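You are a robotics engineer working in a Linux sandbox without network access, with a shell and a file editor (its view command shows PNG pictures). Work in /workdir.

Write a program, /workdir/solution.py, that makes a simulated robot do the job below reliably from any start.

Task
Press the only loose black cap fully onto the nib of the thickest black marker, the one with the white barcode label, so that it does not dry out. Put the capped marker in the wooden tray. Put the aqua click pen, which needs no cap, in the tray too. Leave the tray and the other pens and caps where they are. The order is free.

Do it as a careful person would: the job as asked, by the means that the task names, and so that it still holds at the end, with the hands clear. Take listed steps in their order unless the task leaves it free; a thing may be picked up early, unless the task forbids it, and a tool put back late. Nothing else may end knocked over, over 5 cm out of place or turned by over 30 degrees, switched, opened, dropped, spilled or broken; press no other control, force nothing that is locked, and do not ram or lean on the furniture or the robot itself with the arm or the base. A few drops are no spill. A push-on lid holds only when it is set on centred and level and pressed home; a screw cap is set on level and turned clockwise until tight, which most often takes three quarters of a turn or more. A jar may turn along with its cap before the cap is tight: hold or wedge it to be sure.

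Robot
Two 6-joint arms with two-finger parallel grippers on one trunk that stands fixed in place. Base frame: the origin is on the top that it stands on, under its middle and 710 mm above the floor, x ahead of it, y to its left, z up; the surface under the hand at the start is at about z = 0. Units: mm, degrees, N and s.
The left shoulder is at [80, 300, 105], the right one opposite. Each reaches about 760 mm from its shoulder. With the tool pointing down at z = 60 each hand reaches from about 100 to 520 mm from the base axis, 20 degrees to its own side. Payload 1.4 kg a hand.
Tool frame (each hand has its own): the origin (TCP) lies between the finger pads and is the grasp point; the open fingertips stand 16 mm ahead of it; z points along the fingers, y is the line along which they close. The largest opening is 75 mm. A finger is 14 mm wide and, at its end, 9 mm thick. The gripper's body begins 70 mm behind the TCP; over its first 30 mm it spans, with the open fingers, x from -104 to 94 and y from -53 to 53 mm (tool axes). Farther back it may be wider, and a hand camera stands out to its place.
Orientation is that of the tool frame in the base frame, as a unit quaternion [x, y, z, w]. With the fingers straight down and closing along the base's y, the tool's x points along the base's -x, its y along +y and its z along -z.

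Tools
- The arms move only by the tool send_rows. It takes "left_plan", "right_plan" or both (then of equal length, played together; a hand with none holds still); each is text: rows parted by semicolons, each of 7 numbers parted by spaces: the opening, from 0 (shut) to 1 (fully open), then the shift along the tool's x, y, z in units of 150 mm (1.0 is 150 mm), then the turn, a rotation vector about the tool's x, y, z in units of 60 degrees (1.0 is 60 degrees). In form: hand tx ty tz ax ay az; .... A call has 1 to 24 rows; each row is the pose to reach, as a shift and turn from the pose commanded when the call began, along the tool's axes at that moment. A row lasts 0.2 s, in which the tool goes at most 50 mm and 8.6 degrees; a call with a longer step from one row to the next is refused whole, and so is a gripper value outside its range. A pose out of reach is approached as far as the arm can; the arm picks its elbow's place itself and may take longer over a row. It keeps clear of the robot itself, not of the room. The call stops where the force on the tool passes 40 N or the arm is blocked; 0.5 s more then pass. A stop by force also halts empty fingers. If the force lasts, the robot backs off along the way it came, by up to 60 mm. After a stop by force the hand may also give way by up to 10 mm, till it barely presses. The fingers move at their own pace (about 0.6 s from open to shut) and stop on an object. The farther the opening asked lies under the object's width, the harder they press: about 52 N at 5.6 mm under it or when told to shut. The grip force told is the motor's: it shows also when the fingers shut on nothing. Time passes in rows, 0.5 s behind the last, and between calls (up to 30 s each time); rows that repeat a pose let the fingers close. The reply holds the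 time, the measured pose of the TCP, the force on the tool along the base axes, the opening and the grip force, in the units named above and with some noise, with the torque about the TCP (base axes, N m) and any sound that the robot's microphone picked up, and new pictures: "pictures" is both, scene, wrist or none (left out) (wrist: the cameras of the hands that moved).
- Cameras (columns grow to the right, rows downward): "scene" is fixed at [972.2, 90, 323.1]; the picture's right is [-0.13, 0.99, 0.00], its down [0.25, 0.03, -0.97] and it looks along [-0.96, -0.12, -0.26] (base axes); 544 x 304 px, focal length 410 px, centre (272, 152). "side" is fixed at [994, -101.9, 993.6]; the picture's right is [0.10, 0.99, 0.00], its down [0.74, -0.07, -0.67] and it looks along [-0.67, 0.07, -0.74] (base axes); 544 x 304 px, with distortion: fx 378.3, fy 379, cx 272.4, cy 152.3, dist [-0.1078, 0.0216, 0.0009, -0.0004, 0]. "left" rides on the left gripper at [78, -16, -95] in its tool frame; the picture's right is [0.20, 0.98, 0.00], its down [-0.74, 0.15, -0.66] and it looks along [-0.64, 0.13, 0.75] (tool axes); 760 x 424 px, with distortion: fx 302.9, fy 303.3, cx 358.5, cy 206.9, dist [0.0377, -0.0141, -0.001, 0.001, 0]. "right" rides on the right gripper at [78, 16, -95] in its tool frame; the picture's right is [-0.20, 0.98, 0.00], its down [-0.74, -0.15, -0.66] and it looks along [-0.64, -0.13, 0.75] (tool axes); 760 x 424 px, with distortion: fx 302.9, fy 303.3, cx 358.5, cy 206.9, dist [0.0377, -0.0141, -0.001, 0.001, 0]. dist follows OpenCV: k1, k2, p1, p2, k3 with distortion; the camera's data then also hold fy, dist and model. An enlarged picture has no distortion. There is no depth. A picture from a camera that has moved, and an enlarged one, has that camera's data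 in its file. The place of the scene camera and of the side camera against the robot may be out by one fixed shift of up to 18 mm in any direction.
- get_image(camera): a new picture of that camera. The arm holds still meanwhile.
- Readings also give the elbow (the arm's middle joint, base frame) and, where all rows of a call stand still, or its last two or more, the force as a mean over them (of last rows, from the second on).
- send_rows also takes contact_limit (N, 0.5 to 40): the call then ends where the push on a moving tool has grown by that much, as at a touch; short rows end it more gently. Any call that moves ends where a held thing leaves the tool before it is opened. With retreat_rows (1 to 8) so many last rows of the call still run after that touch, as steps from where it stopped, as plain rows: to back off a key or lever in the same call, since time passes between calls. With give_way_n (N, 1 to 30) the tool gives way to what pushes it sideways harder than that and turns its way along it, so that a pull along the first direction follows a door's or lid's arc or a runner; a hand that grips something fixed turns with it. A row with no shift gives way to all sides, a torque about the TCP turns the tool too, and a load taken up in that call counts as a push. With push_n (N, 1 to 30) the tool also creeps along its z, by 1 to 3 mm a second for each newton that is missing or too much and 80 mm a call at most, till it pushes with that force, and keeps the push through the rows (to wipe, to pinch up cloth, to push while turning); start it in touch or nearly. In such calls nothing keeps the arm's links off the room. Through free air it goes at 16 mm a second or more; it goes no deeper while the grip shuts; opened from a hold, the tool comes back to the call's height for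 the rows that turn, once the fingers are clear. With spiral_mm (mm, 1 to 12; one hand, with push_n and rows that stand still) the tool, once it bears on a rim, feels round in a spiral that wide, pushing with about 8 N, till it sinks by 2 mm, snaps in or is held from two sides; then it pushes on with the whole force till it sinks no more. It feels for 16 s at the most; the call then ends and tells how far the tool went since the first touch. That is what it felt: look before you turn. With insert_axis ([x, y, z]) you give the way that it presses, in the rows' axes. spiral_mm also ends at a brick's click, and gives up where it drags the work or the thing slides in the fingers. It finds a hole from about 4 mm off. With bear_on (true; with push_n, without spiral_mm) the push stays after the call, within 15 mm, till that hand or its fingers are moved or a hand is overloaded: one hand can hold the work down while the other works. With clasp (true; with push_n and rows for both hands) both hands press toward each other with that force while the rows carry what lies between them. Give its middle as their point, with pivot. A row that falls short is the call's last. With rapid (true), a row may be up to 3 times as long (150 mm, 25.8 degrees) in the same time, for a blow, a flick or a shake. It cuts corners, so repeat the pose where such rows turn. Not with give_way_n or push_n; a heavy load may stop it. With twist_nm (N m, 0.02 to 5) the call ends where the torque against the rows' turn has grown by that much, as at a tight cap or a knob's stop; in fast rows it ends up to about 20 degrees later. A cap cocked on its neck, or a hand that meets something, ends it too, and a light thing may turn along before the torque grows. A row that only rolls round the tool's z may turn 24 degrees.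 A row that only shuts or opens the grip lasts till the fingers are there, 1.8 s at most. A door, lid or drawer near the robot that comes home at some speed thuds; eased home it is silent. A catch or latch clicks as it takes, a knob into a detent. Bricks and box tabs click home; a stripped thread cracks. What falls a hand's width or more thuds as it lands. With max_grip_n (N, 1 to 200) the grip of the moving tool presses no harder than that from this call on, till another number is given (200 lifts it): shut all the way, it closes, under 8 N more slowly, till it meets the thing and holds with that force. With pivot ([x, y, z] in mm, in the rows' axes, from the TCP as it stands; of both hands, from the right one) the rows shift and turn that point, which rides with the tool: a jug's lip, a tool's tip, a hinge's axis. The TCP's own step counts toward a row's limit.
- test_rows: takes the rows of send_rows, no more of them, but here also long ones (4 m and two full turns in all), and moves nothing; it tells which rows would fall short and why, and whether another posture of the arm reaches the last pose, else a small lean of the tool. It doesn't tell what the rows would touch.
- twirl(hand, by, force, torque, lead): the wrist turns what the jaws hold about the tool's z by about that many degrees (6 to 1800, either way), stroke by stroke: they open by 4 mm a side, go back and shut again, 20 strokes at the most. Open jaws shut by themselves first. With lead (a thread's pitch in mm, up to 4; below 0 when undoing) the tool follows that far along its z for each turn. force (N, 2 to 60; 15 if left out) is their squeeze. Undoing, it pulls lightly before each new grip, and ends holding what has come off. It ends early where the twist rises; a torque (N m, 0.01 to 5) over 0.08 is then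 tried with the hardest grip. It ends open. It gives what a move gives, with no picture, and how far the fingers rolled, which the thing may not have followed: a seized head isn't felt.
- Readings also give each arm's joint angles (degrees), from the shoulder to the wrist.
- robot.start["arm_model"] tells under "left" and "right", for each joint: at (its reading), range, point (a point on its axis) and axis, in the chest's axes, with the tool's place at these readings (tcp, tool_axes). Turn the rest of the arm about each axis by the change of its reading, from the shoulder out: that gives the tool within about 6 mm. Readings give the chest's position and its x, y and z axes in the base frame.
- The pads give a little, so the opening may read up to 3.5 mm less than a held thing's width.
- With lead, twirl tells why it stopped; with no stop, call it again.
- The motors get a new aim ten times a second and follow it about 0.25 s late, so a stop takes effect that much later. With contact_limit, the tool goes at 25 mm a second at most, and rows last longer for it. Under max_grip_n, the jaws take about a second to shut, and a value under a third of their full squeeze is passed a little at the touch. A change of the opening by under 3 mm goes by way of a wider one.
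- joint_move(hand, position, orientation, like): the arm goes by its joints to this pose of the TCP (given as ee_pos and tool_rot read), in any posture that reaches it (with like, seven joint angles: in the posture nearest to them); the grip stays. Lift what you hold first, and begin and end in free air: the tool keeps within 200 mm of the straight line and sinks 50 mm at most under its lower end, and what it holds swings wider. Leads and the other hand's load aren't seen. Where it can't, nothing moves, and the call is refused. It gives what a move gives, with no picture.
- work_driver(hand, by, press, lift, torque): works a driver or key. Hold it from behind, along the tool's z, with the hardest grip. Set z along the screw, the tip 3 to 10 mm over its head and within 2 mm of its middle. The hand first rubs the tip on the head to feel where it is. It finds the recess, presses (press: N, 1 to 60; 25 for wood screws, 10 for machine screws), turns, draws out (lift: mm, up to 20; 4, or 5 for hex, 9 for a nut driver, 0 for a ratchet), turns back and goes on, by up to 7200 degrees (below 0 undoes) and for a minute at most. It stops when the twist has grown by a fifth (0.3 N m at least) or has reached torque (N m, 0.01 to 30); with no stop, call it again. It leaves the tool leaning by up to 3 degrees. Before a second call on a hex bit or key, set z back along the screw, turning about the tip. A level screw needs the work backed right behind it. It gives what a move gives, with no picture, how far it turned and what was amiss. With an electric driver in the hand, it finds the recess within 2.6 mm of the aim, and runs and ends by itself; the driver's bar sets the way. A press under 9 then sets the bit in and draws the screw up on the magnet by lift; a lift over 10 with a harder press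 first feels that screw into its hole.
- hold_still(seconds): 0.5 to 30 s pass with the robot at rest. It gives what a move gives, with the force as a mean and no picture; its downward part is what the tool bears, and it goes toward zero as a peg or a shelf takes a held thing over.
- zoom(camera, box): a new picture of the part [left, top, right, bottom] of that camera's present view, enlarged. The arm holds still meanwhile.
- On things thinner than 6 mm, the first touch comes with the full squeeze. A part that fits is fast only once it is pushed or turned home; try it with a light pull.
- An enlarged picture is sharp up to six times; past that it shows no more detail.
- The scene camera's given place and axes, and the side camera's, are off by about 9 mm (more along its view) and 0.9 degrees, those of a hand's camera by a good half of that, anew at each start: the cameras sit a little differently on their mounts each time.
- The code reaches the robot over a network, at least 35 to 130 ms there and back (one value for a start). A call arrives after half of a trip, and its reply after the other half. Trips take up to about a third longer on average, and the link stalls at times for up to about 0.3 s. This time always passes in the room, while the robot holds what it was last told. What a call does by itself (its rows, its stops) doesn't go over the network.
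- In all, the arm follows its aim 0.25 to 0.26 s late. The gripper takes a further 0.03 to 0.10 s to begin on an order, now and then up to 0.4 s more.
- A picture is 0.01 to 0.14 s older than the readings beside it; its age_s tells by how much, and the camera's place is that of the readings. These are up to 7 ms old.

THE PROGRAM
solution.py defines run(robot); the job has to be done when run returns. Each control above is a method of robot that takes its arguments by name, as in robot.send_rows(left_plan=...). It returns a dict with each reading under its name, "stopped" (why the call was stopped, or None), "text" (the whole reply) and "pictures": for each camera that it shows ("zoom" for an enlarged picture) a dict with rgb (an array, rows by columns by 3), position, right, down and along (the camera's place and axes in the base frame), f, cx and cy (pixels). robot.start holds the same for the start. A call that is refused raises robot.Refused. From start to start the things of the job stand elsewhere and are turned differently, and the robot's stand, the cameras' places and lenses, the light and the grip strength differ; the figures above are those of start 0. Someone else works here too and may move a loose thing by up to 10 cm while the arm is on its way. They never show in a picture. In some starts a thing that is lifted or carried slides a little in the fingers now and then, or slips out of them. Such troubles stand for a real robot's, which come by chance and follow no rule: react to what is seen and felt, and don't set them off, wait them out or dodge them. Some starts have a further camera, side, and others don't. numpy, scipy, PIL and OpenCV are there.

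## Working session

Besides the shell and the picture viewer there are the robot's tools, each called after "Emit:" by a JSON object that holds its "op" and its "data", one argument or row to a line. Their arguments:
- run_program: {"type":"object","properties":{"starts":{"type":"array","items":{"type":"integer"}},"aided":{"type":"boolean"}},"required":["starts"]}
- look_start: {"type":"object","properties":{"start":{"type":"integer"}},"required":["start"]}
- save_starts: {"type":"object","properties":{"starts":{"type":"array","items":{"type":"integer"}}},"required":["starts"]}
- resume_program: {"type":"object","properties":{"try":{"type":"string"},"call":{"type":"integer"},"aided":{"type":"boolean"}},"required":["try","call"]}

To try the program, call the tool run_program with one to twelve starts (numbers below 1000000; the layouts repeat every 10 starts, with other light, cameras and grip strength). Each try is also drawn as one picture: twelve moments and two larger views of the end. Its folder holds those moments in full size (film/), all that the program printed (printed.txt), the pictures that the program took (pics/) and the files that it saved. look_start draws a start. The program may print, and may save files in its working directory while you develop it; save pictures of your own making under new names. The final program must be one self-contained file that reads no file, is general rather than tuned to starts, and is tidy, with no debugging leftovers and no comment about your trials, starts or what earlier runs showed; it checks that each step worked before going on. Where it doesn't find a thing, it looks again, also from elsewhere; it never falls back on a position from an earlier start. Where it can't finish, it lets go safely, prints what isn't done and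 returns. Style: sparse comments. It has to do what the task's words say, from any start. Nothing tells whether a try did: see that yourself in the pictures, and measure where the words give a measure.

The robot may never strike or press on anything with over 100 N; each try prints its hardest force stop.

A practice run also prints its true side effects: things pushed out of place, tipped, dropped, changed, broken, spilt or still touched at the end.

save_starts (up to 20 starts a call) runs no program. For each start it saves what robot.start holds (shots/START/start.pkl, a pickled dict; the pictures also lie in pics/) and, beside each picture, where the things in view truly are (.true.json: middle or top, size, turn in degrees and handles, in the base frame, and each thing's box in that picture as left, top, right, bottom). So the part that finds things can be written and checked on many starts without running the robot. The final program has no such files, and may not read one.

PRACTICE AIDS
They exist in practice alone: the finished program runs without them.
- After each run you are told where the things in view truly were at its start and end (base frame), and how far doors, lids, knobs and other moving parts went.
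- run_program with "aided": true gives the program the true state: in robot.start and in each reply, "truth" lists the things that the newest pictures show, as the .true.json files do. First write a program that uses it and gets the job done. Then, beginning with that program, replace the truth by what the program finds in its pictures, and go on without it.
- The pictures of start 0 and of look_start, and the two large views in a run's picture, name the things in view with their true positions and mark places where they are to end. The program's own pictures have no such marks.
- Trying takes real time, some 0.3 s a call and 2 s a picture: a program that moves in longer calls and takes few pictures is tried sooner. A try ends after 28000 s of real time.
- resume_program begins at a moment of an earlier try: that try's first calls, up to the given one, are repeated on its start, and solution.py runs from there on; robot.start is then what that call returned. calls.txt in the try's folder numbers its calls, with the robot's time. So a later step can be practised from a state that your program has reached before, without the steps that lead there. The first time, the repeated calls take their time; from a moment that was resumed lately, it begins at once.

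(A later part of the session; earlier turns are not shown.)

View /workdir/v/m.png

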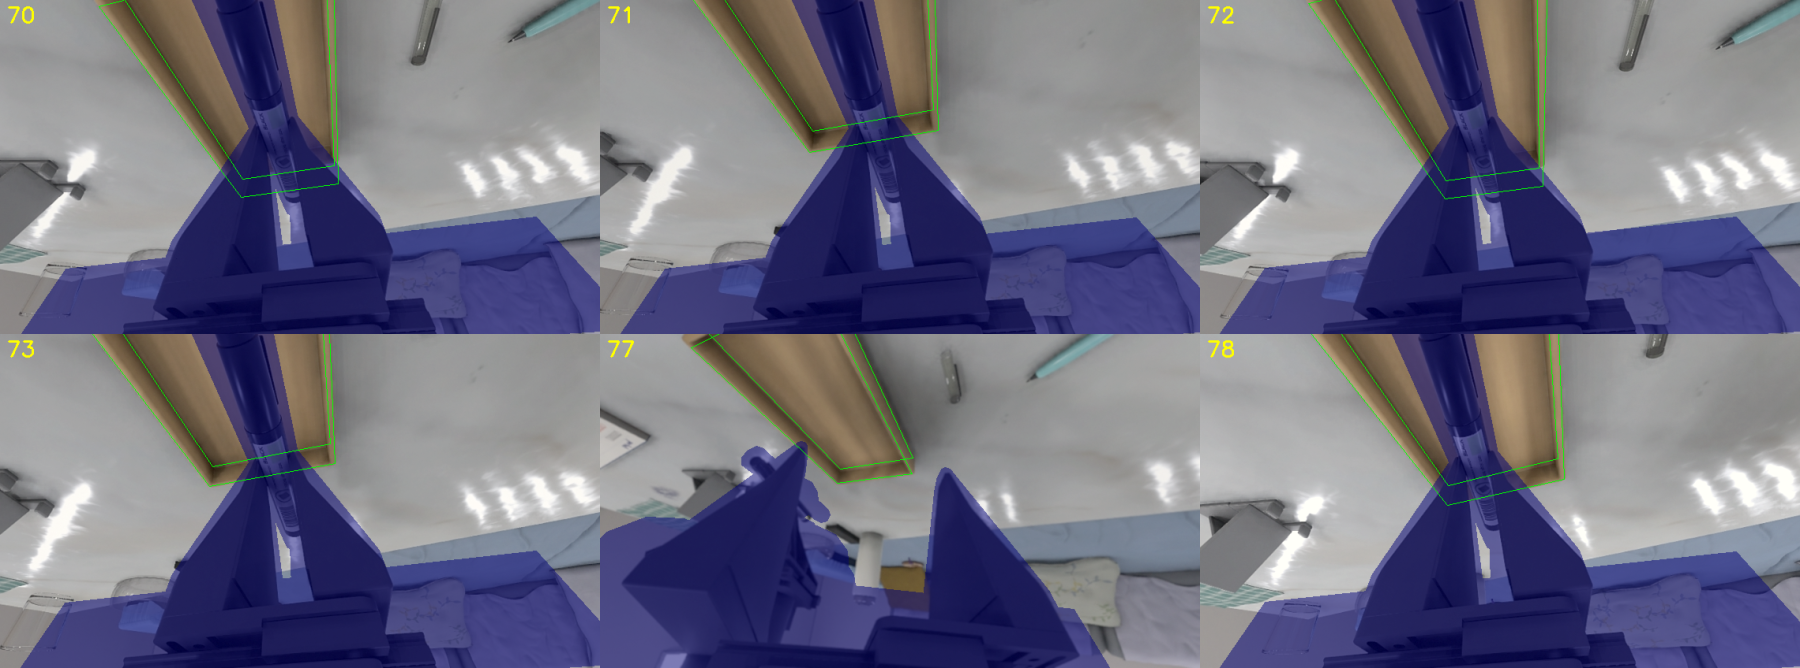

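```bash
cd /workdir && wc -l src/*.py && cat src/p1.py
```

```text
  291 src/p1.py
  486 src/p2.py
  219 src/p3.py
  443 src/p4.py
 1439 total
"""Cap the thick marker, then lay it and the aqua pen in the wooden tray. Units: mm, degrees, N."""
from dataclasses import dataclass
from itertools import islice

import cv2
import numpy as np
from scipy.ndimage import map_coordinates
from scipy.optimize import least_squares
from scipy.spatial.transform import Rotation as Rot

HANDS = ('left', 'right')
OTHER = {'left': 'right', 'right': 'left'}
SIDE = {'left': 1, 'right': -1}
UP = np.array([0, 0, 1.0])
FULL_OPENING = 75.0
CARRY_HEIGHT = 72.0


class Setback(Exception):
    """A step did not work; the job goes on from what is then seen and held."""


class NotFound(Setback):
    def __init__(self, thing):
        super().__init__(f'the {thing.name} is not found')
        self.thing = thing


# ---------------------------------------------------------------- geometry

def norm(v):
    return np.linalg.norm(v)


def unit(v):
    return np.asarray(v, float) / norm(v)


def level(v):
    return unit([v[0], v[1], 0])


def heading(azimuth):
    return np.array([np.cos(np.radians(azimuth)), np.sin(np.radians(azimuth)), 0])


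def turn(axis, degrees):
    return Rot.from_rotvec(unit(axis) * degrees, degrees=True).as_matrix()


def angle(a, b):
    return np.degrees(np.arccos(np.clip(unit(a) @ unit(b), -1, 1)))


def at_height(p, z):
    return np.array([p[0], p[1], z], float)


def triad(a, towards):
    a = unit(a)
    u = unit(towards - a * (a @ towards))
    return np.column_stack([a, u, np.cross(a, u)])


def pitched(sign, pitch):
    """Tool direction of a level axis between the pads; a positive pitch lowers the camera's side."""
    return sign * np.array([np.cos(np.radians(pitch)), 0, -np.sin(np.radians(pitch))])


def aligned(in_tool, direction, roll=0.0):
    """Tool rotation that takes in_tool to direction, the hand upright and then rolled about it."""
    if abs(in_tool[2]) > .9:
        return turn(direction, roll) @ triad(direction, heading(180)) @ triad(in_tool, heading(0)).T
    return turn(direction, roll) @ triad(direction, UP) @ triad(in_tool, -UP).T


# ---------------------------------------------------------------- arms

# Collision spheres (x, y, z, radius): the hand in its tool frame, the trunk in the base frame.
HAND_SPHERES = np.array([(-4, 0, 4, 19), (-27, 0, -49, 31), (-44, 0, -125, 38), (29, 0, -117, 22), (84, 0, -117, 27)]
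                        + [(x, y, z, r) for x, z, r in ((-68, -80, 33), (-22, -72, 37)) for y in (-32, 32)], float)
TRUNK_SPHERES = np.array([(0, 0, 28, 58)] + [(0, 0, z, 20) for z in range(90, 560, 25)], float)


def clearance(a, b):
    return (np.linalg.norm(a[:, None, :3] - b[:, :3], axis=2) - a[:, 3:] - b[:, 3]).min()


class Arm:
    def __init__(self, model, chest):
        self.live = [i for i, axis in enumerate(model['axis']) if norm(axis) > .5]
        self.home = np.array(model['at'])[self.live]
        self.low, self.high = np.array(model['range'])[self.live].T
        self.points = np.array(model['point'])[self.live] + chest
        self.axes = np.array([unit(model['axis'][i]) for i in self.live])
        self.tcp = np.array(model['tcp']) + chest
        self.tool = Rot.from_matrix(np.array(model['tool_axes']).T).as_matrix()
        self.base = at_height(self.points[0], 0)

    def forward(self, q):
        """Tool position and rotation, and each joint's point and axis."""
        R, t, points, axes = np.eye(3), np.zeros(3), [], []
        turns = Rot.from_rotvec(self.axes * (q - self.home)[:, None], degrees=True).as_matrix()
        for point, axis, Q in zip(self.points, self.axes, turns):
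            points.append(R @ point + t)
            axes.append(R @ axis)
            t, R = t + R @ (point - Q @ point), R @ Q
        return R @ self.tcp + t, R @ self.tool, np.array(points), np.array(axes)

    def solve(self, p, R, q=None):
        """Joint angles for a pose, and the degrees left to the nearest limit (below 0: out of reach)."""
        if q is None:
            wrist = p + R @ [-44, 0, -165] - self.base
            q = self.home.copy()
            q[0] = np.degrees(np.arctan2(wrist[1], wrist[0])) * self.axes[0, 2]
        for _ in range(40):
            p1, R1, points, axes = self.forward(q)
            error = np.r_[p - p1, 200 * Rot.from_matrix(R @ R1.T).as_rotvec()]
            if norm(error) < .1:
                return q, np.minimum(q - self.low, self.high - q).min()
            J = np.vstack([np.cross(axes, p1 - points).T, 200 * axes.T])
            step = np.degrees(np.linalg.solve(J.T @ J + 100 * np.eye(6), J.T @ error))
            moved = np.clip(q + step * min(1, 25 / np.abs(step).max()), self.low, self.high)
            if norm(moved - q) < 1e-3:
                break
            q = moved
        return q, -1.0

    def spheres(self, q):
        p, R, points, _ = self.forward(q)
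        links = np.vstack([np.linspace(points[1], points[2], 7), np.linspace(points[2], points[3], 7), points[4:]])
        return np.vstack([np.c_[p + HAND_SPHERES[:, :3] @ R.T, HAND_SPHERES[:, 3]],
                          np.c_[links, np.full(len(links), 51)]])

    def fixtures(self):
        return np.vstack([TRUNK_SPHERES, [(*self.base[:2], z, 50) for z in (20, 70)]])

    def ease(self, p, R):
        """How freely the arm takes a pose: the lesser of joint margin and room for the hand."""
        q, margin = self.solve(p, R)
        if margin < 0:
            return margin
        hand, links = np.split(self.spheres(q), [len(HAND_SPHERES)])
        return min(margin, clearance(hand, np.vstack([self.fixtures(), links[:5]])))

    def sweep(self, q0, q1, pace):
        """Joint-space path, a row a step, with the tool's height changing evenly; and the spheres swept."""
        count = 2
        while True:
            joints = np.linspace(q0, q1, count + 1)
            poses = [self.forward(q)[:2] for q in joints]
            heights = np.linspace(poses[0][0][2], poses[-1][0][2], count + 1)
            poses = [(at_height(p, z), R) for (p, R), z in zip(poses, heights)]
            excess = max(max(norm(b[0] - a[0]) / 36, np.degrees(Rot.from_matrix(a[1].T @ b[1]).magnitude()) / 6)
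                         for a, b in zip(poses, poses[1:])) / pace
            if excess <= 1:
                return poses[1:], np.array([self.spheres(q) for q in joints[1:]])
            count = max(count + 1, int(count * excess))


class Rig:
    """The robot's controls in base-frame terms, with the latest readings."""

    def __init__(self, robot):
        self.robot = robot
        self.state = dict(robot.start)
        chest = np.array(self.state['chest position'])
        self.arms = {hand: Arm(self.state['arm_model'][hand], chest) for hand in HANDS}
        self.opening = dict.fromkeys(HANDS, 1.0)
        self.held = dict.fromkeys(HANDS)  # (thing, its axis in the tool frame)
        self.last_seen = {}
        self.sounds = []

    def pose(self, hand):
        return np.array(self.state[hand + '_ee_pos'], float), Rot.from_quat(self.state[hand + '_tool_rot']).as_matrix()

    def joints(self, hand):
        return np.array(self.state[hand + '_joint angles'], float)[self.arms[hand].live]

    def gap(self, hand):
        return self.state[hand + '_finger_gap']

    def spheres(self, hand):
        return self.arms[hand].spheres(self.joints(hand))

    def pace(self, hand):
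        return .6 if self.held[hand] else 1.0

    def note(self, reply):
        self.state.update(reply)
        self.sounds += [line for line in reply['text'].splitlines() if 'heard' in line]
        for hand in HANDS:
            if self.held[hand] and self.gap(hand) < .9 * self.held[hand][0].radius:
                thing = self.forget_hold(hand)
                raise Setback(f'the {thing.name} slipped from the {hand} hand')

    def held_axis(self, hand):
        return self.held[hand][1].to_base(*self.pose(hand))

    def forget_hold(self, hand):
        thing, axis = self.held[hand][0], self.held_axis(hand)
        self.last_seen[thing] = Axis.through(at_height(axis.at(thing.grip), thing.radius), axis.direction, thing.grip).settled(thing.grip)
        self.held[hand] = None
        return thing

    def play(self, paths, origins=None, **options):
        """Follow equally long lists of poses; returns whether a contact_limit ended it."""
        origins = origins or {hand: self.pose(hand) for hand in paths}
        count = len(next(iter(paths.values())))
        for first in range(0, count, 24):
            plans = {}
            for hand, path in paths.items():
                p0, R0 = path[first - 1] if first else origins[hand]
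                rows = [(self.opening[hand], *(R0.T @ (p - p0) / 150),
                         *(Rot.from_matrix(R0.T @ R).as_rotvec(degrees=True) / 60)) for p, R in path[first:first + 24]]
                plans[hand + '_plan'] = '; '.join(' '.join('%.5f' % v for v in row) for row in rows)
            self.note(self.robot.send_rows(**plans, **options))
            if self.state['stopped']:
                if 'contact_limit' in options:
                    return True
                raise Setback(self.state['stopped'])
        return False

    def glide(self, hand, p, R=None, step=25.0, **options):
        """Straight move."""
        p0, R0 = self.pose(hand)
        spin = Rot.from_matrix(np.eye(3) if R is None else R0.T @ R).as_rotvec()
        count = int(np.ceil(max(norm(p - p0) / step, np.degrees(norm(spin)) / 5, 1)))
        path = [(p0 + (p - p0) * t, R0 @ Rot.from_rotvec(spin * t).as_matrix()) for t in np.arange(1, count + 1) / count]
        return self.play({hand: path}, **options)

    def travel(self, hand, p, R):
        """Rise, swing over clear of the trunk and the other arm, and come down."""
        arm = self.arms[hand]
        p0, R0 = self.pose(hand)
        height = max(p0[2], p[2], CARRY_HEIGHT)
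        if arm.solve(at_height(p0, height), R0, self.joints(hand))[1] >= 0:
            self.rise(hand, height)
        else:
            self.rise(hand, CARRY_HEIGHT)
        goal, margin = arm.solve(at_height(p, height), R)
        if margin < 0:
            goal, margin = arm.solve(p, R)
        if margin < 0:
            raise Setback('a pose is out of reach')
        start = self.joints(hand)
        path, swept = arm.sweep(start, goal, self.pace(hand))
        if clearance(swept[:, :len(HAND_SPHERES)].reshape(-1, 4), arm.fixtures()) < 3:
            # Roll the wrist out in front, away from the trunk.
            via = arm.solve(at_height(arm.base + 330 * heading(-25 * SIDE[hand]), height), R)[0]
            legs = [start, np.r_[via[:5], start[5]], np.r_[via[:5], goal[5]], goal]
            legs = [arm.sweep(a, b, self.pace(hand)) for a, b in zip(legs, legs[1:])]
            path, swept = sum((leg[0] for leg in legs), []), np.vstack([leg[1] for leg in legs])
        self.make_room(OTHER[hand], swept.reshape(-1, 4), p)
        self.play({hand: path})
        if norm(self.pose(hand)[0] - p) > 3:
            self.glide(hand, p, R)

    def make_room(self, hand, swept, goal):
        """Swing an arm outwards until it is clear of the swept spheres and on its own side of the goal."""
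        arm, start = self.arms[hand], self.joints(hand)
        for swing in range(0, 120, 8):
            joints = start + np.eye(6)[0] * swing * SIDE[hand] * arm.axes[0, 2]
            if clearance(arm.spheres(joints), swept) > 20 and SIDE[hand] * (arm.forward(joints)[0] - goal)[1] > 50:
                break
        if swing:
            self.play({hand: arm.sweep(start, joints, self.pace(hand))[0]})

    def rise(self, hand, height):
        p = self.pose(hand)[0]
        if p[2] < height - 8:
            self.glide(hand, at_height(p, height), step=15)

    def touch_down(self, hand, expected):
        """Lower the hand until it bears on something; returns how far above the expected height that is."""
        for _ in range(4):
            before = self.pose(hand)[0]
            touched = self.glide(hand, at_height(before, min(expected - 14, before[2] - 8)), step=3, contact_limit=4)
            z = self.pose(hand)[0][2]
            if touched and (z < expected + 4 or z > before[2] - 1.5):
                break
        return z - expected

    def grip(self, hand, gap):
        self.opening[hand] = gap / FULL_OPENING
        self.play({hand: [self.pose(hand)]})

    def picture(self, hand, box=None):
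        if box is None:
            return self.robot.get_image(camera=hand)['pictures'][hand]
        return self.robot.zoom(camera=hand, box=[int(v) for v in box])['pictures']['zoom']
```

```bash
cd /workdir && cat src/p2.py
```

```text
# ---------------------------------------------------------------- things

@dataclass
class Axis:
    """Where a long thing lies: its station 0 and the direction in which stations grow."""
    origin: np.ndarray
    direction: np.ndarray

    def at(self, station):
        return self.origin + np.multiply.outer(station, self.direction)

    def to_base(self, p, R):
        return Axis(p + R @ self.origin, R @ self.direction)

    def to_tool(self, p, R):
        return Axis(R.T @ (self.origin - p), R.T @ self.direction)

    def upright(self):
        return abs(self.direction[2]) > .9

    def settled(self, station):
        """Made exactly level, or exactly upright, about a station."""
        direction = UP * np.sign(self.direction[2]) if self.upright() else level(self.direction)
        return Axis.through(self.at(station), direction, station)

    def flipped(self, length):
        return Axis(self.at(length), -self.direction)

    def moved(self, shift):
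        return Axis(self.origin + shift, self.direction)

    @staticmethod
    def through(point, direction, station):
        return Axis(point - station * direction, direction)


class Thing:
    """A turned body: (station, radius) profile, the station to grip, and where it is black or has a clip."""

    def __init__(self, name, profile, grip, black=(), clip=(0, 0)):
        self.name, self.grip, self.black, self.clip = name, grip, black, clip
        self.profile = np.array(profile, float)
        self.length, self.radius = self.profile.max(0)


CAP = Thing('cap', [(0, 7.3), (32, 6.9), (32, 6.2), (37, 6.2), (38, 5.4)], 21, [(0, 38)], clip=(2.6, 29.5))
MARKER = Thing('marker', [(0, .9), (11.3, 3.55), (11.3, 4.5), (18.4, 5.3), (18.4, 6.36), (29.3, 6.36), (29.3, 8),
                          (121, 8), (122, 7.2)], 66, [(0, 32), (110, 122)])
CAPPED = Thing('capped marker', [(0, 5.4), (1, 6.2), (6, 6.2), (6, 6.9), (38, 7.3), (38, 8), (129.7, 8), (130.7, 7.2)],
               66, [(0, 40), (119, 131)], clip=(8.5, 35.4))
PEN = Thing('aqua pen', [(0, 5), (105, 5)], 52.5)
TRAY = Thing('tray', [(0, 12), (200, 12)], 100)
TRAY_WIDTH, TRAY_WALL = 110.0, 5.0
PEN_TINTED = 88.0
NECK, SHOULDER = 18.4, 29.3
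# One finger's corners in the tool frame, y counted outwards from its pad.
FINGER = np.array([(6.5, 0, 15.5), (6.5, 2, 15.5), (0, 0, 15.5), (0, 2, 15.5), (-5.5, 0, 11), (-23, 0, -12), (5, 8, -14),
                   (-75, 0, -66), (5, 25, -50), (5, 25, -68), (5, 0, -68)])


def circle(centre, normal, radius, count):
    _, u, v = triad(normal, np.eye(3)[np.argmin(np.abs(normal))]).T
    t = np.linspace(0, 2 * np.pi, count, endpoint=False)
    return centre + radius * (np.outer(np.cos(t), u) + np.outer(np.sin(t), v))


def finger_corners(p, R, gap, side):
    return p + ((FINGER + [0, gap / 2, 0]) * [1, side, 1]) @ R.T


# ---------------------------------------------------------------- pictures

class View:
    """A picture with its camera; valid marks the pixels that the robot does not hide."""

    def __init__(self, picture, position, white=1.0):
        self.rgb = np.asarray(picture['rgb'], np.float32) / np.float32(white)
        self.grey = self.rgb.mean(2)
        self.valid = np.ones(self.grey.shape, np.uint8)
        self.position = position
        self.axes = np.array([picture['right'], picture['down'], picture['along']], float)
        self.f = np.array([picture['f'], picture.get('fy', picture['f'])], float)
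        self.c = np.array([picture['cx'], picture['cy']], float)
        self.dist = np.array(picture.get('dist', np.zeros(5)), float)

    def project(self, X):
        c = (np.asarray(X, float) - self.position) @ self.axes.T
        x, y = np.moveaxis(c[..., :2] / np.maximum(c[..., 2:], 1.0), -1, 0)
        k1, k2, p1, p2, k3 = self.dist
        r2 = np.minimum(x * x + y * y, 2.5)
        gain = 1 + r2 * (k1 + r2 * (k2 + r2 * k3))
        near = r2 < 2.5
        return np.stack([x * gain + near * (2 * p1 * x * y + p2 * (r2 + 2 * x * x)),
                         y * gain + near * (2 * p2 * x * y + p1 * (r2 + 2 * y * y))], -1) * self.f + self.c

    def ray(self, uv):
        K = np.array([[self.f[0], 0, self.c[0]], [0, self.f[1], self.c[1]], [0, 0, 1]])
        xy = cv2.undistortPoints(np.array(uv, float).reshape(1, 1, 2), K, self.dist)[0, 0]
        return unit(np.r_[xy, 1] @ self.axes)

    def scale(self, point):
        """Pixels to a millimetre there."""
        return self.f[0] / max((point - self.position) @ self.axes[2], 30)

    def sees(self, uv, margin=2):
        h, w = self.grey.shape
        u, v = np.moveaxis(np.round(uv).astype(int), -1, 0)
        inside = (u >= margin) & (u < w - margin) & (v >= margin) & (v < h - margin)
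        return inside & (self.valid[np.clip(v, 0, h - 1), np.clip(u, 0, w - 1)] > 0)

    def hide(self, points, grow=0.0):
        hull = cv2.convexHull(np.clip(self.project(points), -9999, 9999).astype(np.int32))
        cv2.fillConvexPoly(self.valid, hull, 0)
        if grow:
            cv2.polylines(self.valid, [hull], True, 0, int(2 * grow * self.scale(points[0])) + 1)

    def hide_spheres(self, spheres):
        for *centre, radius in spheres:
            if (centre - self.position) @ self.axes[2] > .6 * radius:
                self.hide(circle(centre, centre - self.position, radius + 6, 12))

    def plan(self, image, centre, half, z, step, slant=1.7):
        """The image laid onto a level plane: grid points, values, and where they are seen well."""
        k = np.arange(-half, half + step, step)
        grid = np.stack(np.meshgrid(centre[0] + k, centre[1] + k, [z], indexing='ij'), -1)[:, :, 0]
        uv = self.project(grid)
        steep = np.linalg.norm(grid[..., :2] - self.position[:2], axis=-1) < slant * (self.position[2] - z)
        image = cv2.GaussianBlur(image, (0, 0), max(.35 * step * self.scale(at_height(centre, z)), .3))
        values = cv2.remap(image, uv.astype(np.float32), None, cv2.INTER_LINEAR, borderMode=cv2.BORDER_REPLICATE)
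        return grid, values, self.sees(uv) & steep

    def brightness(self):
        return np.percentile(self.rgb[::3, ::3].max(2)[self.valid[::3, ::3] > 0], 65)

    def smooth(self):
        return cv2.GaussianBlur(self.rgb, (0, 0), 1.0) + 5

    def wood(self):
        r, g, b = cv2.split(self.smooth())
        return ((r > 1.33 * b) & (g > 1.12 * b) & (r > 1.05 * g) & (r < 1.6 * g) & (r > .2 * self.brightness())).astype(np.float32)

    def aqua(self):
        r, g, b = cv2.split(self.smooth())
        return np.log(np.minimum(g, b) / r) * ((b < 1.25 * g) & (g > .3 * self.brightness()))

    def clutter(self):
        """Whatever is not bare table; glare and soft shadows do not count."""
        rgb, bright = self.smooth(), self.brightness()
        value = np.minimum(rgb.max(2), bright)
        dent = cv2.morphologyEx(value, cv2.MORPH_BLACKHAT, np.ones((9, 9), np.uint8))
        return ((dent > .16 * bright) | (value < .35 * bright) | (rgb.max(2) > 1.3 * rgb.min(2))).astype(np.float32)


def slopes(grey, sigma):
    """Gradient of log brightness, scaled so that a sharp step reads its full height."""
    log = cv2.GaussianBlur(np.log(grey + 15), (0, 0), sigma)
    return [cv2.Sobel(log, cv2.CV_32F, *order) * np.float32(np.hypot(sigma, .8) * 2.5 / 8) for order in ((1, 0), (0, 1))]


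def best_shift(gradient, uv, normals, reach, stride=1):
    """The pixel shift that lays an outline best onto dark-to-light steps, and its score."""
    gx, gy = (np.pad(g, reach + 1) for g in gradient)
    k = np.arange(-reach, reach + 1, stride)
    du, dv = (m.ravel() for m in np.meshgrid(k, k))
    u, v = np.round(uv).astype(int).T[..., None] + reach + 1
    score = np.clip(gx[v + dv, u + du] * normals[:, :1] + gy[v + dv, u + du] * normals[:, 1:], -.3, .7).mean(0)
    i = np.argmax(score)
    return np.array([du[i], dv[i]]), score[i]


def mount_error(view, p, R, gap):
    """Shift of a hand's camera, in the tool frame, that puts the fingertips where they show."""
    log = cv2.GaussianBlur(np.log(view.grey + 15), (0, 0), .8)
    k = np.arange(-34, 34.1, .5)
    shifts = np.stack(np.meshgrid(k, k), -1).reshape(-1, 2)
    tips, seen = [], []
    for side in (1, -1):
        tip, root = (p + R @ [x, side * (gap / 2 + y), z] for x, y, z in ((6, 1, 15.5), (0, 3, 0)))
        apex = view.project(tip)
        inward = unit(view.project(root) - apex)

        def patch(points):
            uv = apex + shifts[:, None] + np.array(points) @ [inward, [inward[1], -inward[0]]]
            return map_coordinates(log, [uv[..., 1], uv[..., 0]], order=1, mode='nearest').mean(1)

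        around = [patch([(t, flank * (5 + .5 * t)) for t in (3, 8, 14)]) for flank in (1, -1)]
        inside = [patch([(2, 0)]), patch([(t, 0) for t in (6, 10, 16, 24)]), patch([(t, 0) for t in (34, 44, 54)])]
        above = patch([(-2, -1.5), (-2, 0), (-2, 1.5)])
        score = np.min(around + [above], 0) - np.max(inside, 0)
        best = np.argmax(score + .5 * (above - inside[0]))
        if score[best] < .2:
            return None
        tips.append(tip)
        seen.append(apex + shifts[best])
    found = least_squares(lambda t: (view.project(np.array(tips) - R @ t) - seen).ravel(), np.zeros(3))
    return found.x if norm(found.fun) < 6 and norm(found.x) < 20 else None


# ---------------------------------------------------------------- finding black things

def outline(view, thing, axis, step=1.0):
    """Silhouette of a turned body: points, their stations, pixels and outward normals."""
    a, to_camera = axis.direction, view.position - axis.origin
    _, u, n = triad(a, to_camera).T
    X, T, S = [], [], []
    for (s0, r0), (s1, r1) in zip(thing.profile[:-1], thing.profile[1:]):
        if s1 - s0 < 2:
            continue
        s, slope = np.arange(s0 + .5 * step, s1 - .3, step), (r1 - r0) / (s1 - s0)
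        r = r0 + slope * (s - s0)
        cos = np.clip((r + slope * (to_camera @ a - s)) / (to_camera @ u), -1, 1)
        for side in (1, -1):
            m = np.outer(cos, u) + side * np.outer(np.sqrt(1 - cos ** 2), n)
            X.append(axis.at(s) + r[:, None] * m)
            T.append(a + slope * m)
            S.append(s)
    spokes = circle(0, a, 1, 32 if step >= 1 else 64)
    rings = [axis.at(s) + r * spokes for s, r in thing.profile]
    for (s, r), ring in zip(thing.profile, rings):
        every = 1 if r > 4 else 4
        X.append(ring[::every])
        T.append(np.cross(a, spokes)[::every])
        S.append(np.full(len(X[-1]), s))
    X, T, S = np.vstack(X), np.vstack(T), np.concatenate(S)
    uv = view.project(X)
    d = view.project(X + .05 * T) - uv
    N = np.stack([d[:, 1], -d[:, 0]], 1) / (np.linalg.norm(d, axis=1, keepdims=True) + 1e-12)
    N *= np.sign(np.sum(N * (uv - view.project(axis.at(S))), 1))[:, None]
    probe = uv + N * .35 * view.scale(axis.at(thing.length / 2))
    flat = [view.project(ring).astype(np.float32) for ring in rings]
    keep = view.sees(uv, 3)
    for pair in zip(flat, flat[1:]):
        hull = cv2.convexHull(np.vstack(pair), clockwise=False)[:, 0]
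        edge, rel = np.roll(hull, -1, 0) - hull, probe[:, None] - hull
        keep &= (edge[:, 0] * rel[..., 1] - edge[:, 1] * rel[..., 0] < 0).any(1)
    return X[keep], S[keep], uv[keep], N[keep]


def find_edges(view, uv, N, reach, flank):
    """Offset along N of the best dark-to-light step, and its contrast over so many pixels to either side."""
    side = int(2 * flank)
    t = np.arange(-2 * np.ceil(reach) - 2 - side, 2 * np.ceil(reach) + 3 + side) / 2
    line, along = uv[:, None] + t[:, None] * N[:, None], np.stack([N[:, 1], -N[:, 0]], 1)[:, None]
    grey = sum(map_coordinates(view.grey, np.moveaxis(line + k * along, -1, 0)[::-1], order=1, mode='nearest')
               for k in (-1, 0, 1)) / 3
    slope, t = grey[:, side + 2:2 - side] - grey[:, side - 2:-side - 2], t[side:-side]
    peak = (slope >= np.roll(slope, 1, 1)) & (slope >= np.roll(slope, -1, 1))
    peak[:, [0, -1]] = False
    contrast, broad = (peak * np.log((grey[:, side + k:grey.shape[1] - side + k] + 15) / (grey[:, side - k:-side - k] + 15))
                       for k in (4, side))
    i, k = np.arange(len(uv)), np.clip(np.argmax(contrast * np.exp(-.5 * (t / reach) ** 2), 1), 1, len(t) - 2)
    before, top, after = slope[i, k - 1], slope[i, k], slope[i, k + 1]
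    offset = t[k] + .25 * np.clip((after - before) / np.maximum(2 * top - before - after, 1e-6), -1, 1)
    return offset, np.minimum(np.maximum(contrast, broad), 2.5 * contrast)[i, k]


def slide(view, thing, axis, span, reach, turns, depth=0.0):
    """Coarse match: shift and turn the silhouette of a span of stations across the line of sight."""
    middle = np.mean(span)
    sight = unit(axis.at(middle) - view.position)
    centre = axis.at(middle) + depth * sight
    px = view.scale(centre)
    gradient = [g * view.valid for g in slopes(view.grey, max(.5 * px, .8))]
    best = -1, axis
    for degrees in turns:
        direction = turn(sight, degrees) @ axis.direction
        _, S, uv, N = outline(view, thing, Axis.through(centre, direction, middle), 1.5)
        use = (S >= span[0]) & (S <= span[1])
        if use.sum() >= 10:
            shift, score = best_shift(gradient, uv[use], N[use], int(reach * px), max(1, int(.6 * px)))
            point = view.position + view.ray(view.project(centre) + shift) * norm(centre - view.position)
            if score > best[0]:
                best = score, Axis.through(point, direction, middle)
    return best[1]


def fit(view, thing, axis, span, sigma=(6, 4), reach=2.0, step=1.0):
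    """Fit a span of the silhouette (sigma: doubt of the guess, mm and degrees).

    Returns the axis, and for the outline points in view their stations and whether each found its edge.
    """
    middle = np.mean(span)
    centre0, direction0 = centre, direction = axis.at(middle), axis.direction
    px = view.scale(centre)
    prior = 1 / np.r_[np.full(3, sigma[0]), np.full(2, np.radians(sigma[1])), 1, 1] ** 2
    clip = np.zeros(2)
    for window in np.geomspace(max(reach * px, 2.5), 2.0, 7):
        X, S, uv, N = outline(view, thing, Axis.through(centre, direction, middle), step)
        X, S, uv, N = (v[(S >= span[0]) & (S <= span[1])] for v in (X, S, uv, N))
        if len(X) < 12:
            return axis, np.zeros(1), np.zeros(1, bool)
        # A clip may widen either flank.
        flank = (X - centre) @ np.cross(direction, view.position - centre)
        on_clip = np.stack([flank > 0, flank < 0], 1) * ((S > thing.clip[0]) & (S < thing.clip[1]))[:, None] * px
        offset, contrast = find_edges(view, uv + N * (on_clip @ clip)[:, None], N, window, max(2, 2 * px))
        sways = circle(0, direction, 1, 4)[:2]
        moves = list(np.eye(3)) + [np.cross(np.cross(direction, sway), X - centre) for sway in sways]
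        J = np.column_stack([np.sum((view.project(X + 1e-3 * m) - uv) * N, 1) * 1e3 for m in moves] + [on_clip])
        back, x = np.r_[centre0 - centre, sways @ direction0, -clip], np.zeros(7)
        for scale in np.geomspace(window, max(window / 6, .4), 5):
            w = np.clip((contrast - .15) / .35, 0, 1) / (1 + ((offset - J @ x) / scale) ** 2) ** 2 / max(scale, .8) ** 2
            x = np.linalg.solve(J.T @ (J * w[:, None]) + np.diag(prior), J.T @ (w * offset) + prior * back)
        centre, direction = centre + x[:3], unit(direction + x[3:5] @ sways)
        clip = np.clip(clip + x[5:], 0, 2.6)
        prior[5:] = 1
        prior[5 + np.argmin(clip)] = 1e4 if window < 3.5 else 1
    good = (np.abs(offset - J @ x) < max(1.0, .25 * px)) & (contrast > .25)
    return Axis.through(centre, direction, middle), S, good


def black_candidates(view, thing, centre, half, count):
    """Match a top-down template of the thing over a square of the table; best (score, axis) first."""
    step = 1.5
    grid, value, seen = view.plan(view.rgb.max(2), centre, half, thing.radius, step)
    dark = np.where(seen, np.clip((.55 - value / view.brightness()) / .2, 0, 1), .45).astype(np.float32)
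    pad, size = int(thing.length / step), len(grid)
    dark = np.pad(dark, pad, constant_values=.45)

    def rails(first, last, spacing, beyond, sides):
        return [(s, side * max(np.interp(s, *thing.profile.T) + beyond, 0))
                for s in np.arange(first, last, spacing) for side in sides]

    (front, *rear), end = thing.black, thing.length
    best, azimuths = np.zeros_like(value), np.zeros_like(value)
    for azimuth in np.arange(0, 360 if rear else 180, 5):
        def mean(points, stretch=0):
            offsets = (np.array(points) - [end / 2 - stretch, 0]) @ [heading(azimuth)[:2], heading(azimuth + 90)[:2]]
            return sum(dark[i:i + size, j:j + size] for i, j in np.round(offsets / step).astype(int) + pad) / len(points)

        def clear(points, stretch=0):
            return 1 - .7 * mean(points, stretch)

        score = mean(rails(front[0] + 4, front[1] - 2, 4, -2, (-1, 0, 1))) * clear([(-6, t) for t in (-4, 0, 4)])
        score *= clear(rails(0, end, 5, 6, [1])) * clear(rails(0, end, 5, 6, [-1]))
        beyond = [(end + 7, t) for t in (-4, 0, 4)]
        if rear:
            tail = rails(rear[0][0] + 3, end - 2, 3, -2.5, (-1, 0, 1))
            score *= np.max([(.3 + .7 * mean(tail, k)) * clear(beyond, k) for k in (-8, -4, 0, 4, 8)], 0)
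            score *= 1 - .2 * mean(rails(front[1] + 6, front[1] + 36, 6, -9, [1]))
        else:
            score *= clear(beyond)
        azimuths[score > best] = azimuth
        best = np.maximum(best, score)
    found = []
    for _ in range(count):
        i = np.unravel_index(np.argmax(best), best.shape)
        found.append((best[i], Axis.through(grid[i], heading(azimuths[i]), end / 2)))
        best[np.linalg.norm(grid - grid[i], axis=-1) < 20] = 0
    return found


def match(view, thing, axis, reach=4.0):
    """Fit the whole thing near a guess. Returns the share of its black outline that is borne out, and the axis."""
    whole, best = (0, thing.length), (0.0, axis)
    for depth in (0, -11, 11):
        guess = slide(view, thing, axis, whole, reach, (-6, -3, 0, 3, 6), depth)
        fitted, S, good = fit(view, thing, guess, whole, (10, 4))
        shares = [good[(S >= first) & (S <= last)] for first, last in thing.black]
        quality = sum(map(np.sum, shares)) / max(sum(map(len, shares)), 70)
        if quality > best[0]:
            best = quality, fitted
        if quality > .88:
            break
    return best


def black_sightings(view, thing, centre, half):
    found = []
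    for score, axis in black_candidates(view, thing, centre, half, 4):
        if score > .35:
            quality, fitted = best_match(view, thing, axis)
            found.append((max(quality, .62 * score), fitted if quality > .55 else axis))
    return found


def best_match(view, thing, axis, reach=4.0, may_stand=False):
    """As match; the cap, whose ends are much alike, is tried both ways round, and perhaps standing."""
    guesses = [axis]
    if thing is CAP:
        if may_stand:
            sight = axis.at(thing.length / 2) - view.position
            other = level(sight) if axis.upright() else UP
            height = thing.radius if axis.upright() else thing.length / 2
            guesses.append(Axis.through(view.position + sight * (height - view.position[2]) / sight[2], other, thing.length / 2))
        guesses += [guess.flipped(thing.length) for guess in guesses]
    quality, axis = max((match(view, thing, guess, reach) for guess in guesses), key=lambda m: m[0])
    at_rest = abs(axis.at(thing.length / 2)[2] - thing.radius) < 30 and (abs(axis.direction[2]) < .35 or axis.upright())
    return quality * at_rest, axis


# ---------------------------------------------------------------- finding coloured things

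def pen_sightings(view, centre, half):
    """Long aqua patches; the colour is strong near the tip and fades towards the button."""
    grid, tint, seen = view.plan(view.aqua(), centre, half + 50, PEN.radius, 1.0, slant=2.6)
    tint = (tint - np.median(np.r_[tint[seen & (np.abs(tint) < .15)], 0])) * seen
    mask = cv2.morphologyEx((tint > .065).astype(np.uint8), cv2.MORPH_CLOSE, np.ones((5, 5), np.uint8))
    count, labels, stats, _ = cv2.connectedComponentsWithStats(mask)
    found = []
    for k in range(1, count):
        if not 100 < stats[k, cv2.CC_STAT_AREA] < 2600 or np.sum(tint[labels == k] > .14) < 25:
            continue
        points = grid[labels == k]
        middle = points.mean(0)
        direction = level(np.linalg.svd(points - middle, full_matrices=False)[2][0])
        along, width = (points - middle) @ direction, 3.5 * np.std((points - middle) @ np.cross(UP, direction))
        if 3.5 < width < 22 and 2.5 * width < np.ptp(along) < 150:
            ends = np.array([along.min(), along.max()])
            beyond = np.round((middle + np.outer(ends + [-4, 4], direction) - grid[0, 0])[:, :2]).astype(int)
            whole = seen[tuple(np.clip(beyond, 0, len(seen) - 1).T)]
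            if whole.sum() == 1:
                ends += ~whole * np.array([-1, 1]) * max(PEN_TINTED - np.ptp(along), 0)
            found.append((min(.45 + np.ptp(along) / 170, 1), Axis.through(middle + direction * ends.mean(), direction, PEN.grip)))
    return found


def tray_sightings(view, centre, half):
    step = 4.0
    wood = view.wood()
    grid, share, seen = view.plan(wood, centre, half + 130, TRAY.radius, step, slant=2.4)
    signal = ((2 * share - 1) * seen).astype(np.float32)
    k = np.arange(-36, 37) * step
    offsets = np.stack(np.meshgrid(k, k, [0], indexing='ij'), -1)[:, :, 0]
    best = 0, None
    for azimuth in range(0, 180, 4):
        outside = np.maximum(np.abs(offsets @ heading(azimuth)) - TRAY.length / 2,
                             np.abs(offsets @ heading(azimuth + 90)) - TRAY_WIDTH / 2) - 4
        kernel = (outside < 0) * 1.0 - 1.0 * ((outside > 3) & (outside < 26))
        score = cv2.filter2D(signal, -1, kernel / np.abs(kernel).sum(), borderType=cv2.BORDER_CONSTANT)
        score -= 2e-4 * np.linalg.norm(grid - at_height(centre, TRAY.radius), axis=-1)
        i = np.unravel_index(np.argmax(score), score.shape)
        if score[i] > best[0] and cv2.filter2D(share * seen, -1, (outside < 0) / (outside < 0).sum())[i] > .15:
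            best = score[i], Axis.through(grid[i], heading(azimuth), TRAY.grip)
    return [fit_tray(view, wood, best[1])] if best[0] > .2 else []


def fit_tray(view, wood, axis):
    """Fit the tray's box to the rim of the wood-coloured region. Returns the share of that rim on it, and the axis."""
    box = np.array([(x, y, z) for x in (-1, 1) for y in (-1, 1) for z in (-1, 1)]) * [TRAY.length / 2, TRAY_WIDTH / 2, TRAY.radius]
    frame = np.column_stack([axis.direction, np.cross(UP, axis.direction), UP])

    def placed(x):
        return axis.at(TRAY.grip) + x[:3], Rot.from_rotvec(x[3:], degrees=True).as_matrix() @ frame

    def beyond(x, uv):
        """Distance of pixels outside the box's silhouette."""
        middle, R = placed(x)
        corners = view.project(middle + box @ R.T)
        on_hull = cv2.convexHull(corners.astype(np.float32), returnPoints=False)[:, 0]
        hull = corners[on_hull]
        edge = np.roll(hull, -1, 0) - hull
        normals = np.c_[edge[:, 1], -edge[:, 0]] / (np.linalg.norm(edge, axis=1, keepdims=True) + 1e-9)
        normals *= np.sign(np.sum(normals * (hull - hull.mean(0)), 1))[:, None]
        return np.sum((uv[:, None] - hull) * normals, 2).max(1) / view.scale(middle)

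    mask = cv2.morphologyEx((wood * view.valid).astype(np.uint8), cv2.MORPH_OPEN, np.ones((5, 5), np.uint8))
    contours = [c[:, 0] for c in cv2.findContours(mask, cv2.RETR_EXTERNAL, cv2.CHAIN_APPROX_NONE)[0] if len(c) > 60]
    rim = np.vstack(contours + [np.zeros((1, 2))])[::4]
    clear = np.all([view.sees(rim + step) for step in ((5, 0), (-5, 0), (0, 5), (0, -5))], 0)
    x = np.zeros(6)
    rim = rim[clear & (np.abs(beyond(x, rim)) < 30)]
    if len(rim) < 30:
        return 0.0, axis
    doubt = np.array([30, 30, 8, 3, 3, 10])
    for scale in (8, 4, 2, 1.5):
        weights = 1 / (1 + (beyond(x, rim) / scale) ** 2) / np.sqrt(len(rim) / 40)
        x = least_squares(lambda y: np.r_[beyond(y, rim) * weights, y / doubt], x, x_scale=doubt).x
    middle, R = placed(x)
    probes = np.array([(a, b, 1) for a in np.linspace(-1, 1, 7) for b in (-1, 0, 1)]) * box[-1]
    in_view = view.sees(view.project(middle + probes @ R.T)).mean()
    return np.mean(np.abs(beyond(x, rim)) < 3) * min(.5 + in_view, 1), Axis.through(middle, R[:, 0], TRAY.grip)


def sightings(view, thing, centre, half):
    """What may be the thing within a square of the table: (quality, axis), best first."""
    if thing is TRAY:
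        found = tray_sightings(view, centre, half)
    elif thing is PEN:
        found = pen_sightings(view, centre, half)
    else:
        found = black_sightings(view, thing, centre, half)
    places = [(quality, axis, axis.at(thing.grip)) for quality, axis in found]
    return sorted(((quality, axis) for quality, axis, (x, y, _) in places if 40 < x < 680 and abs(y) < 500),
                  key=lambda sighting: -sighting[0])
```

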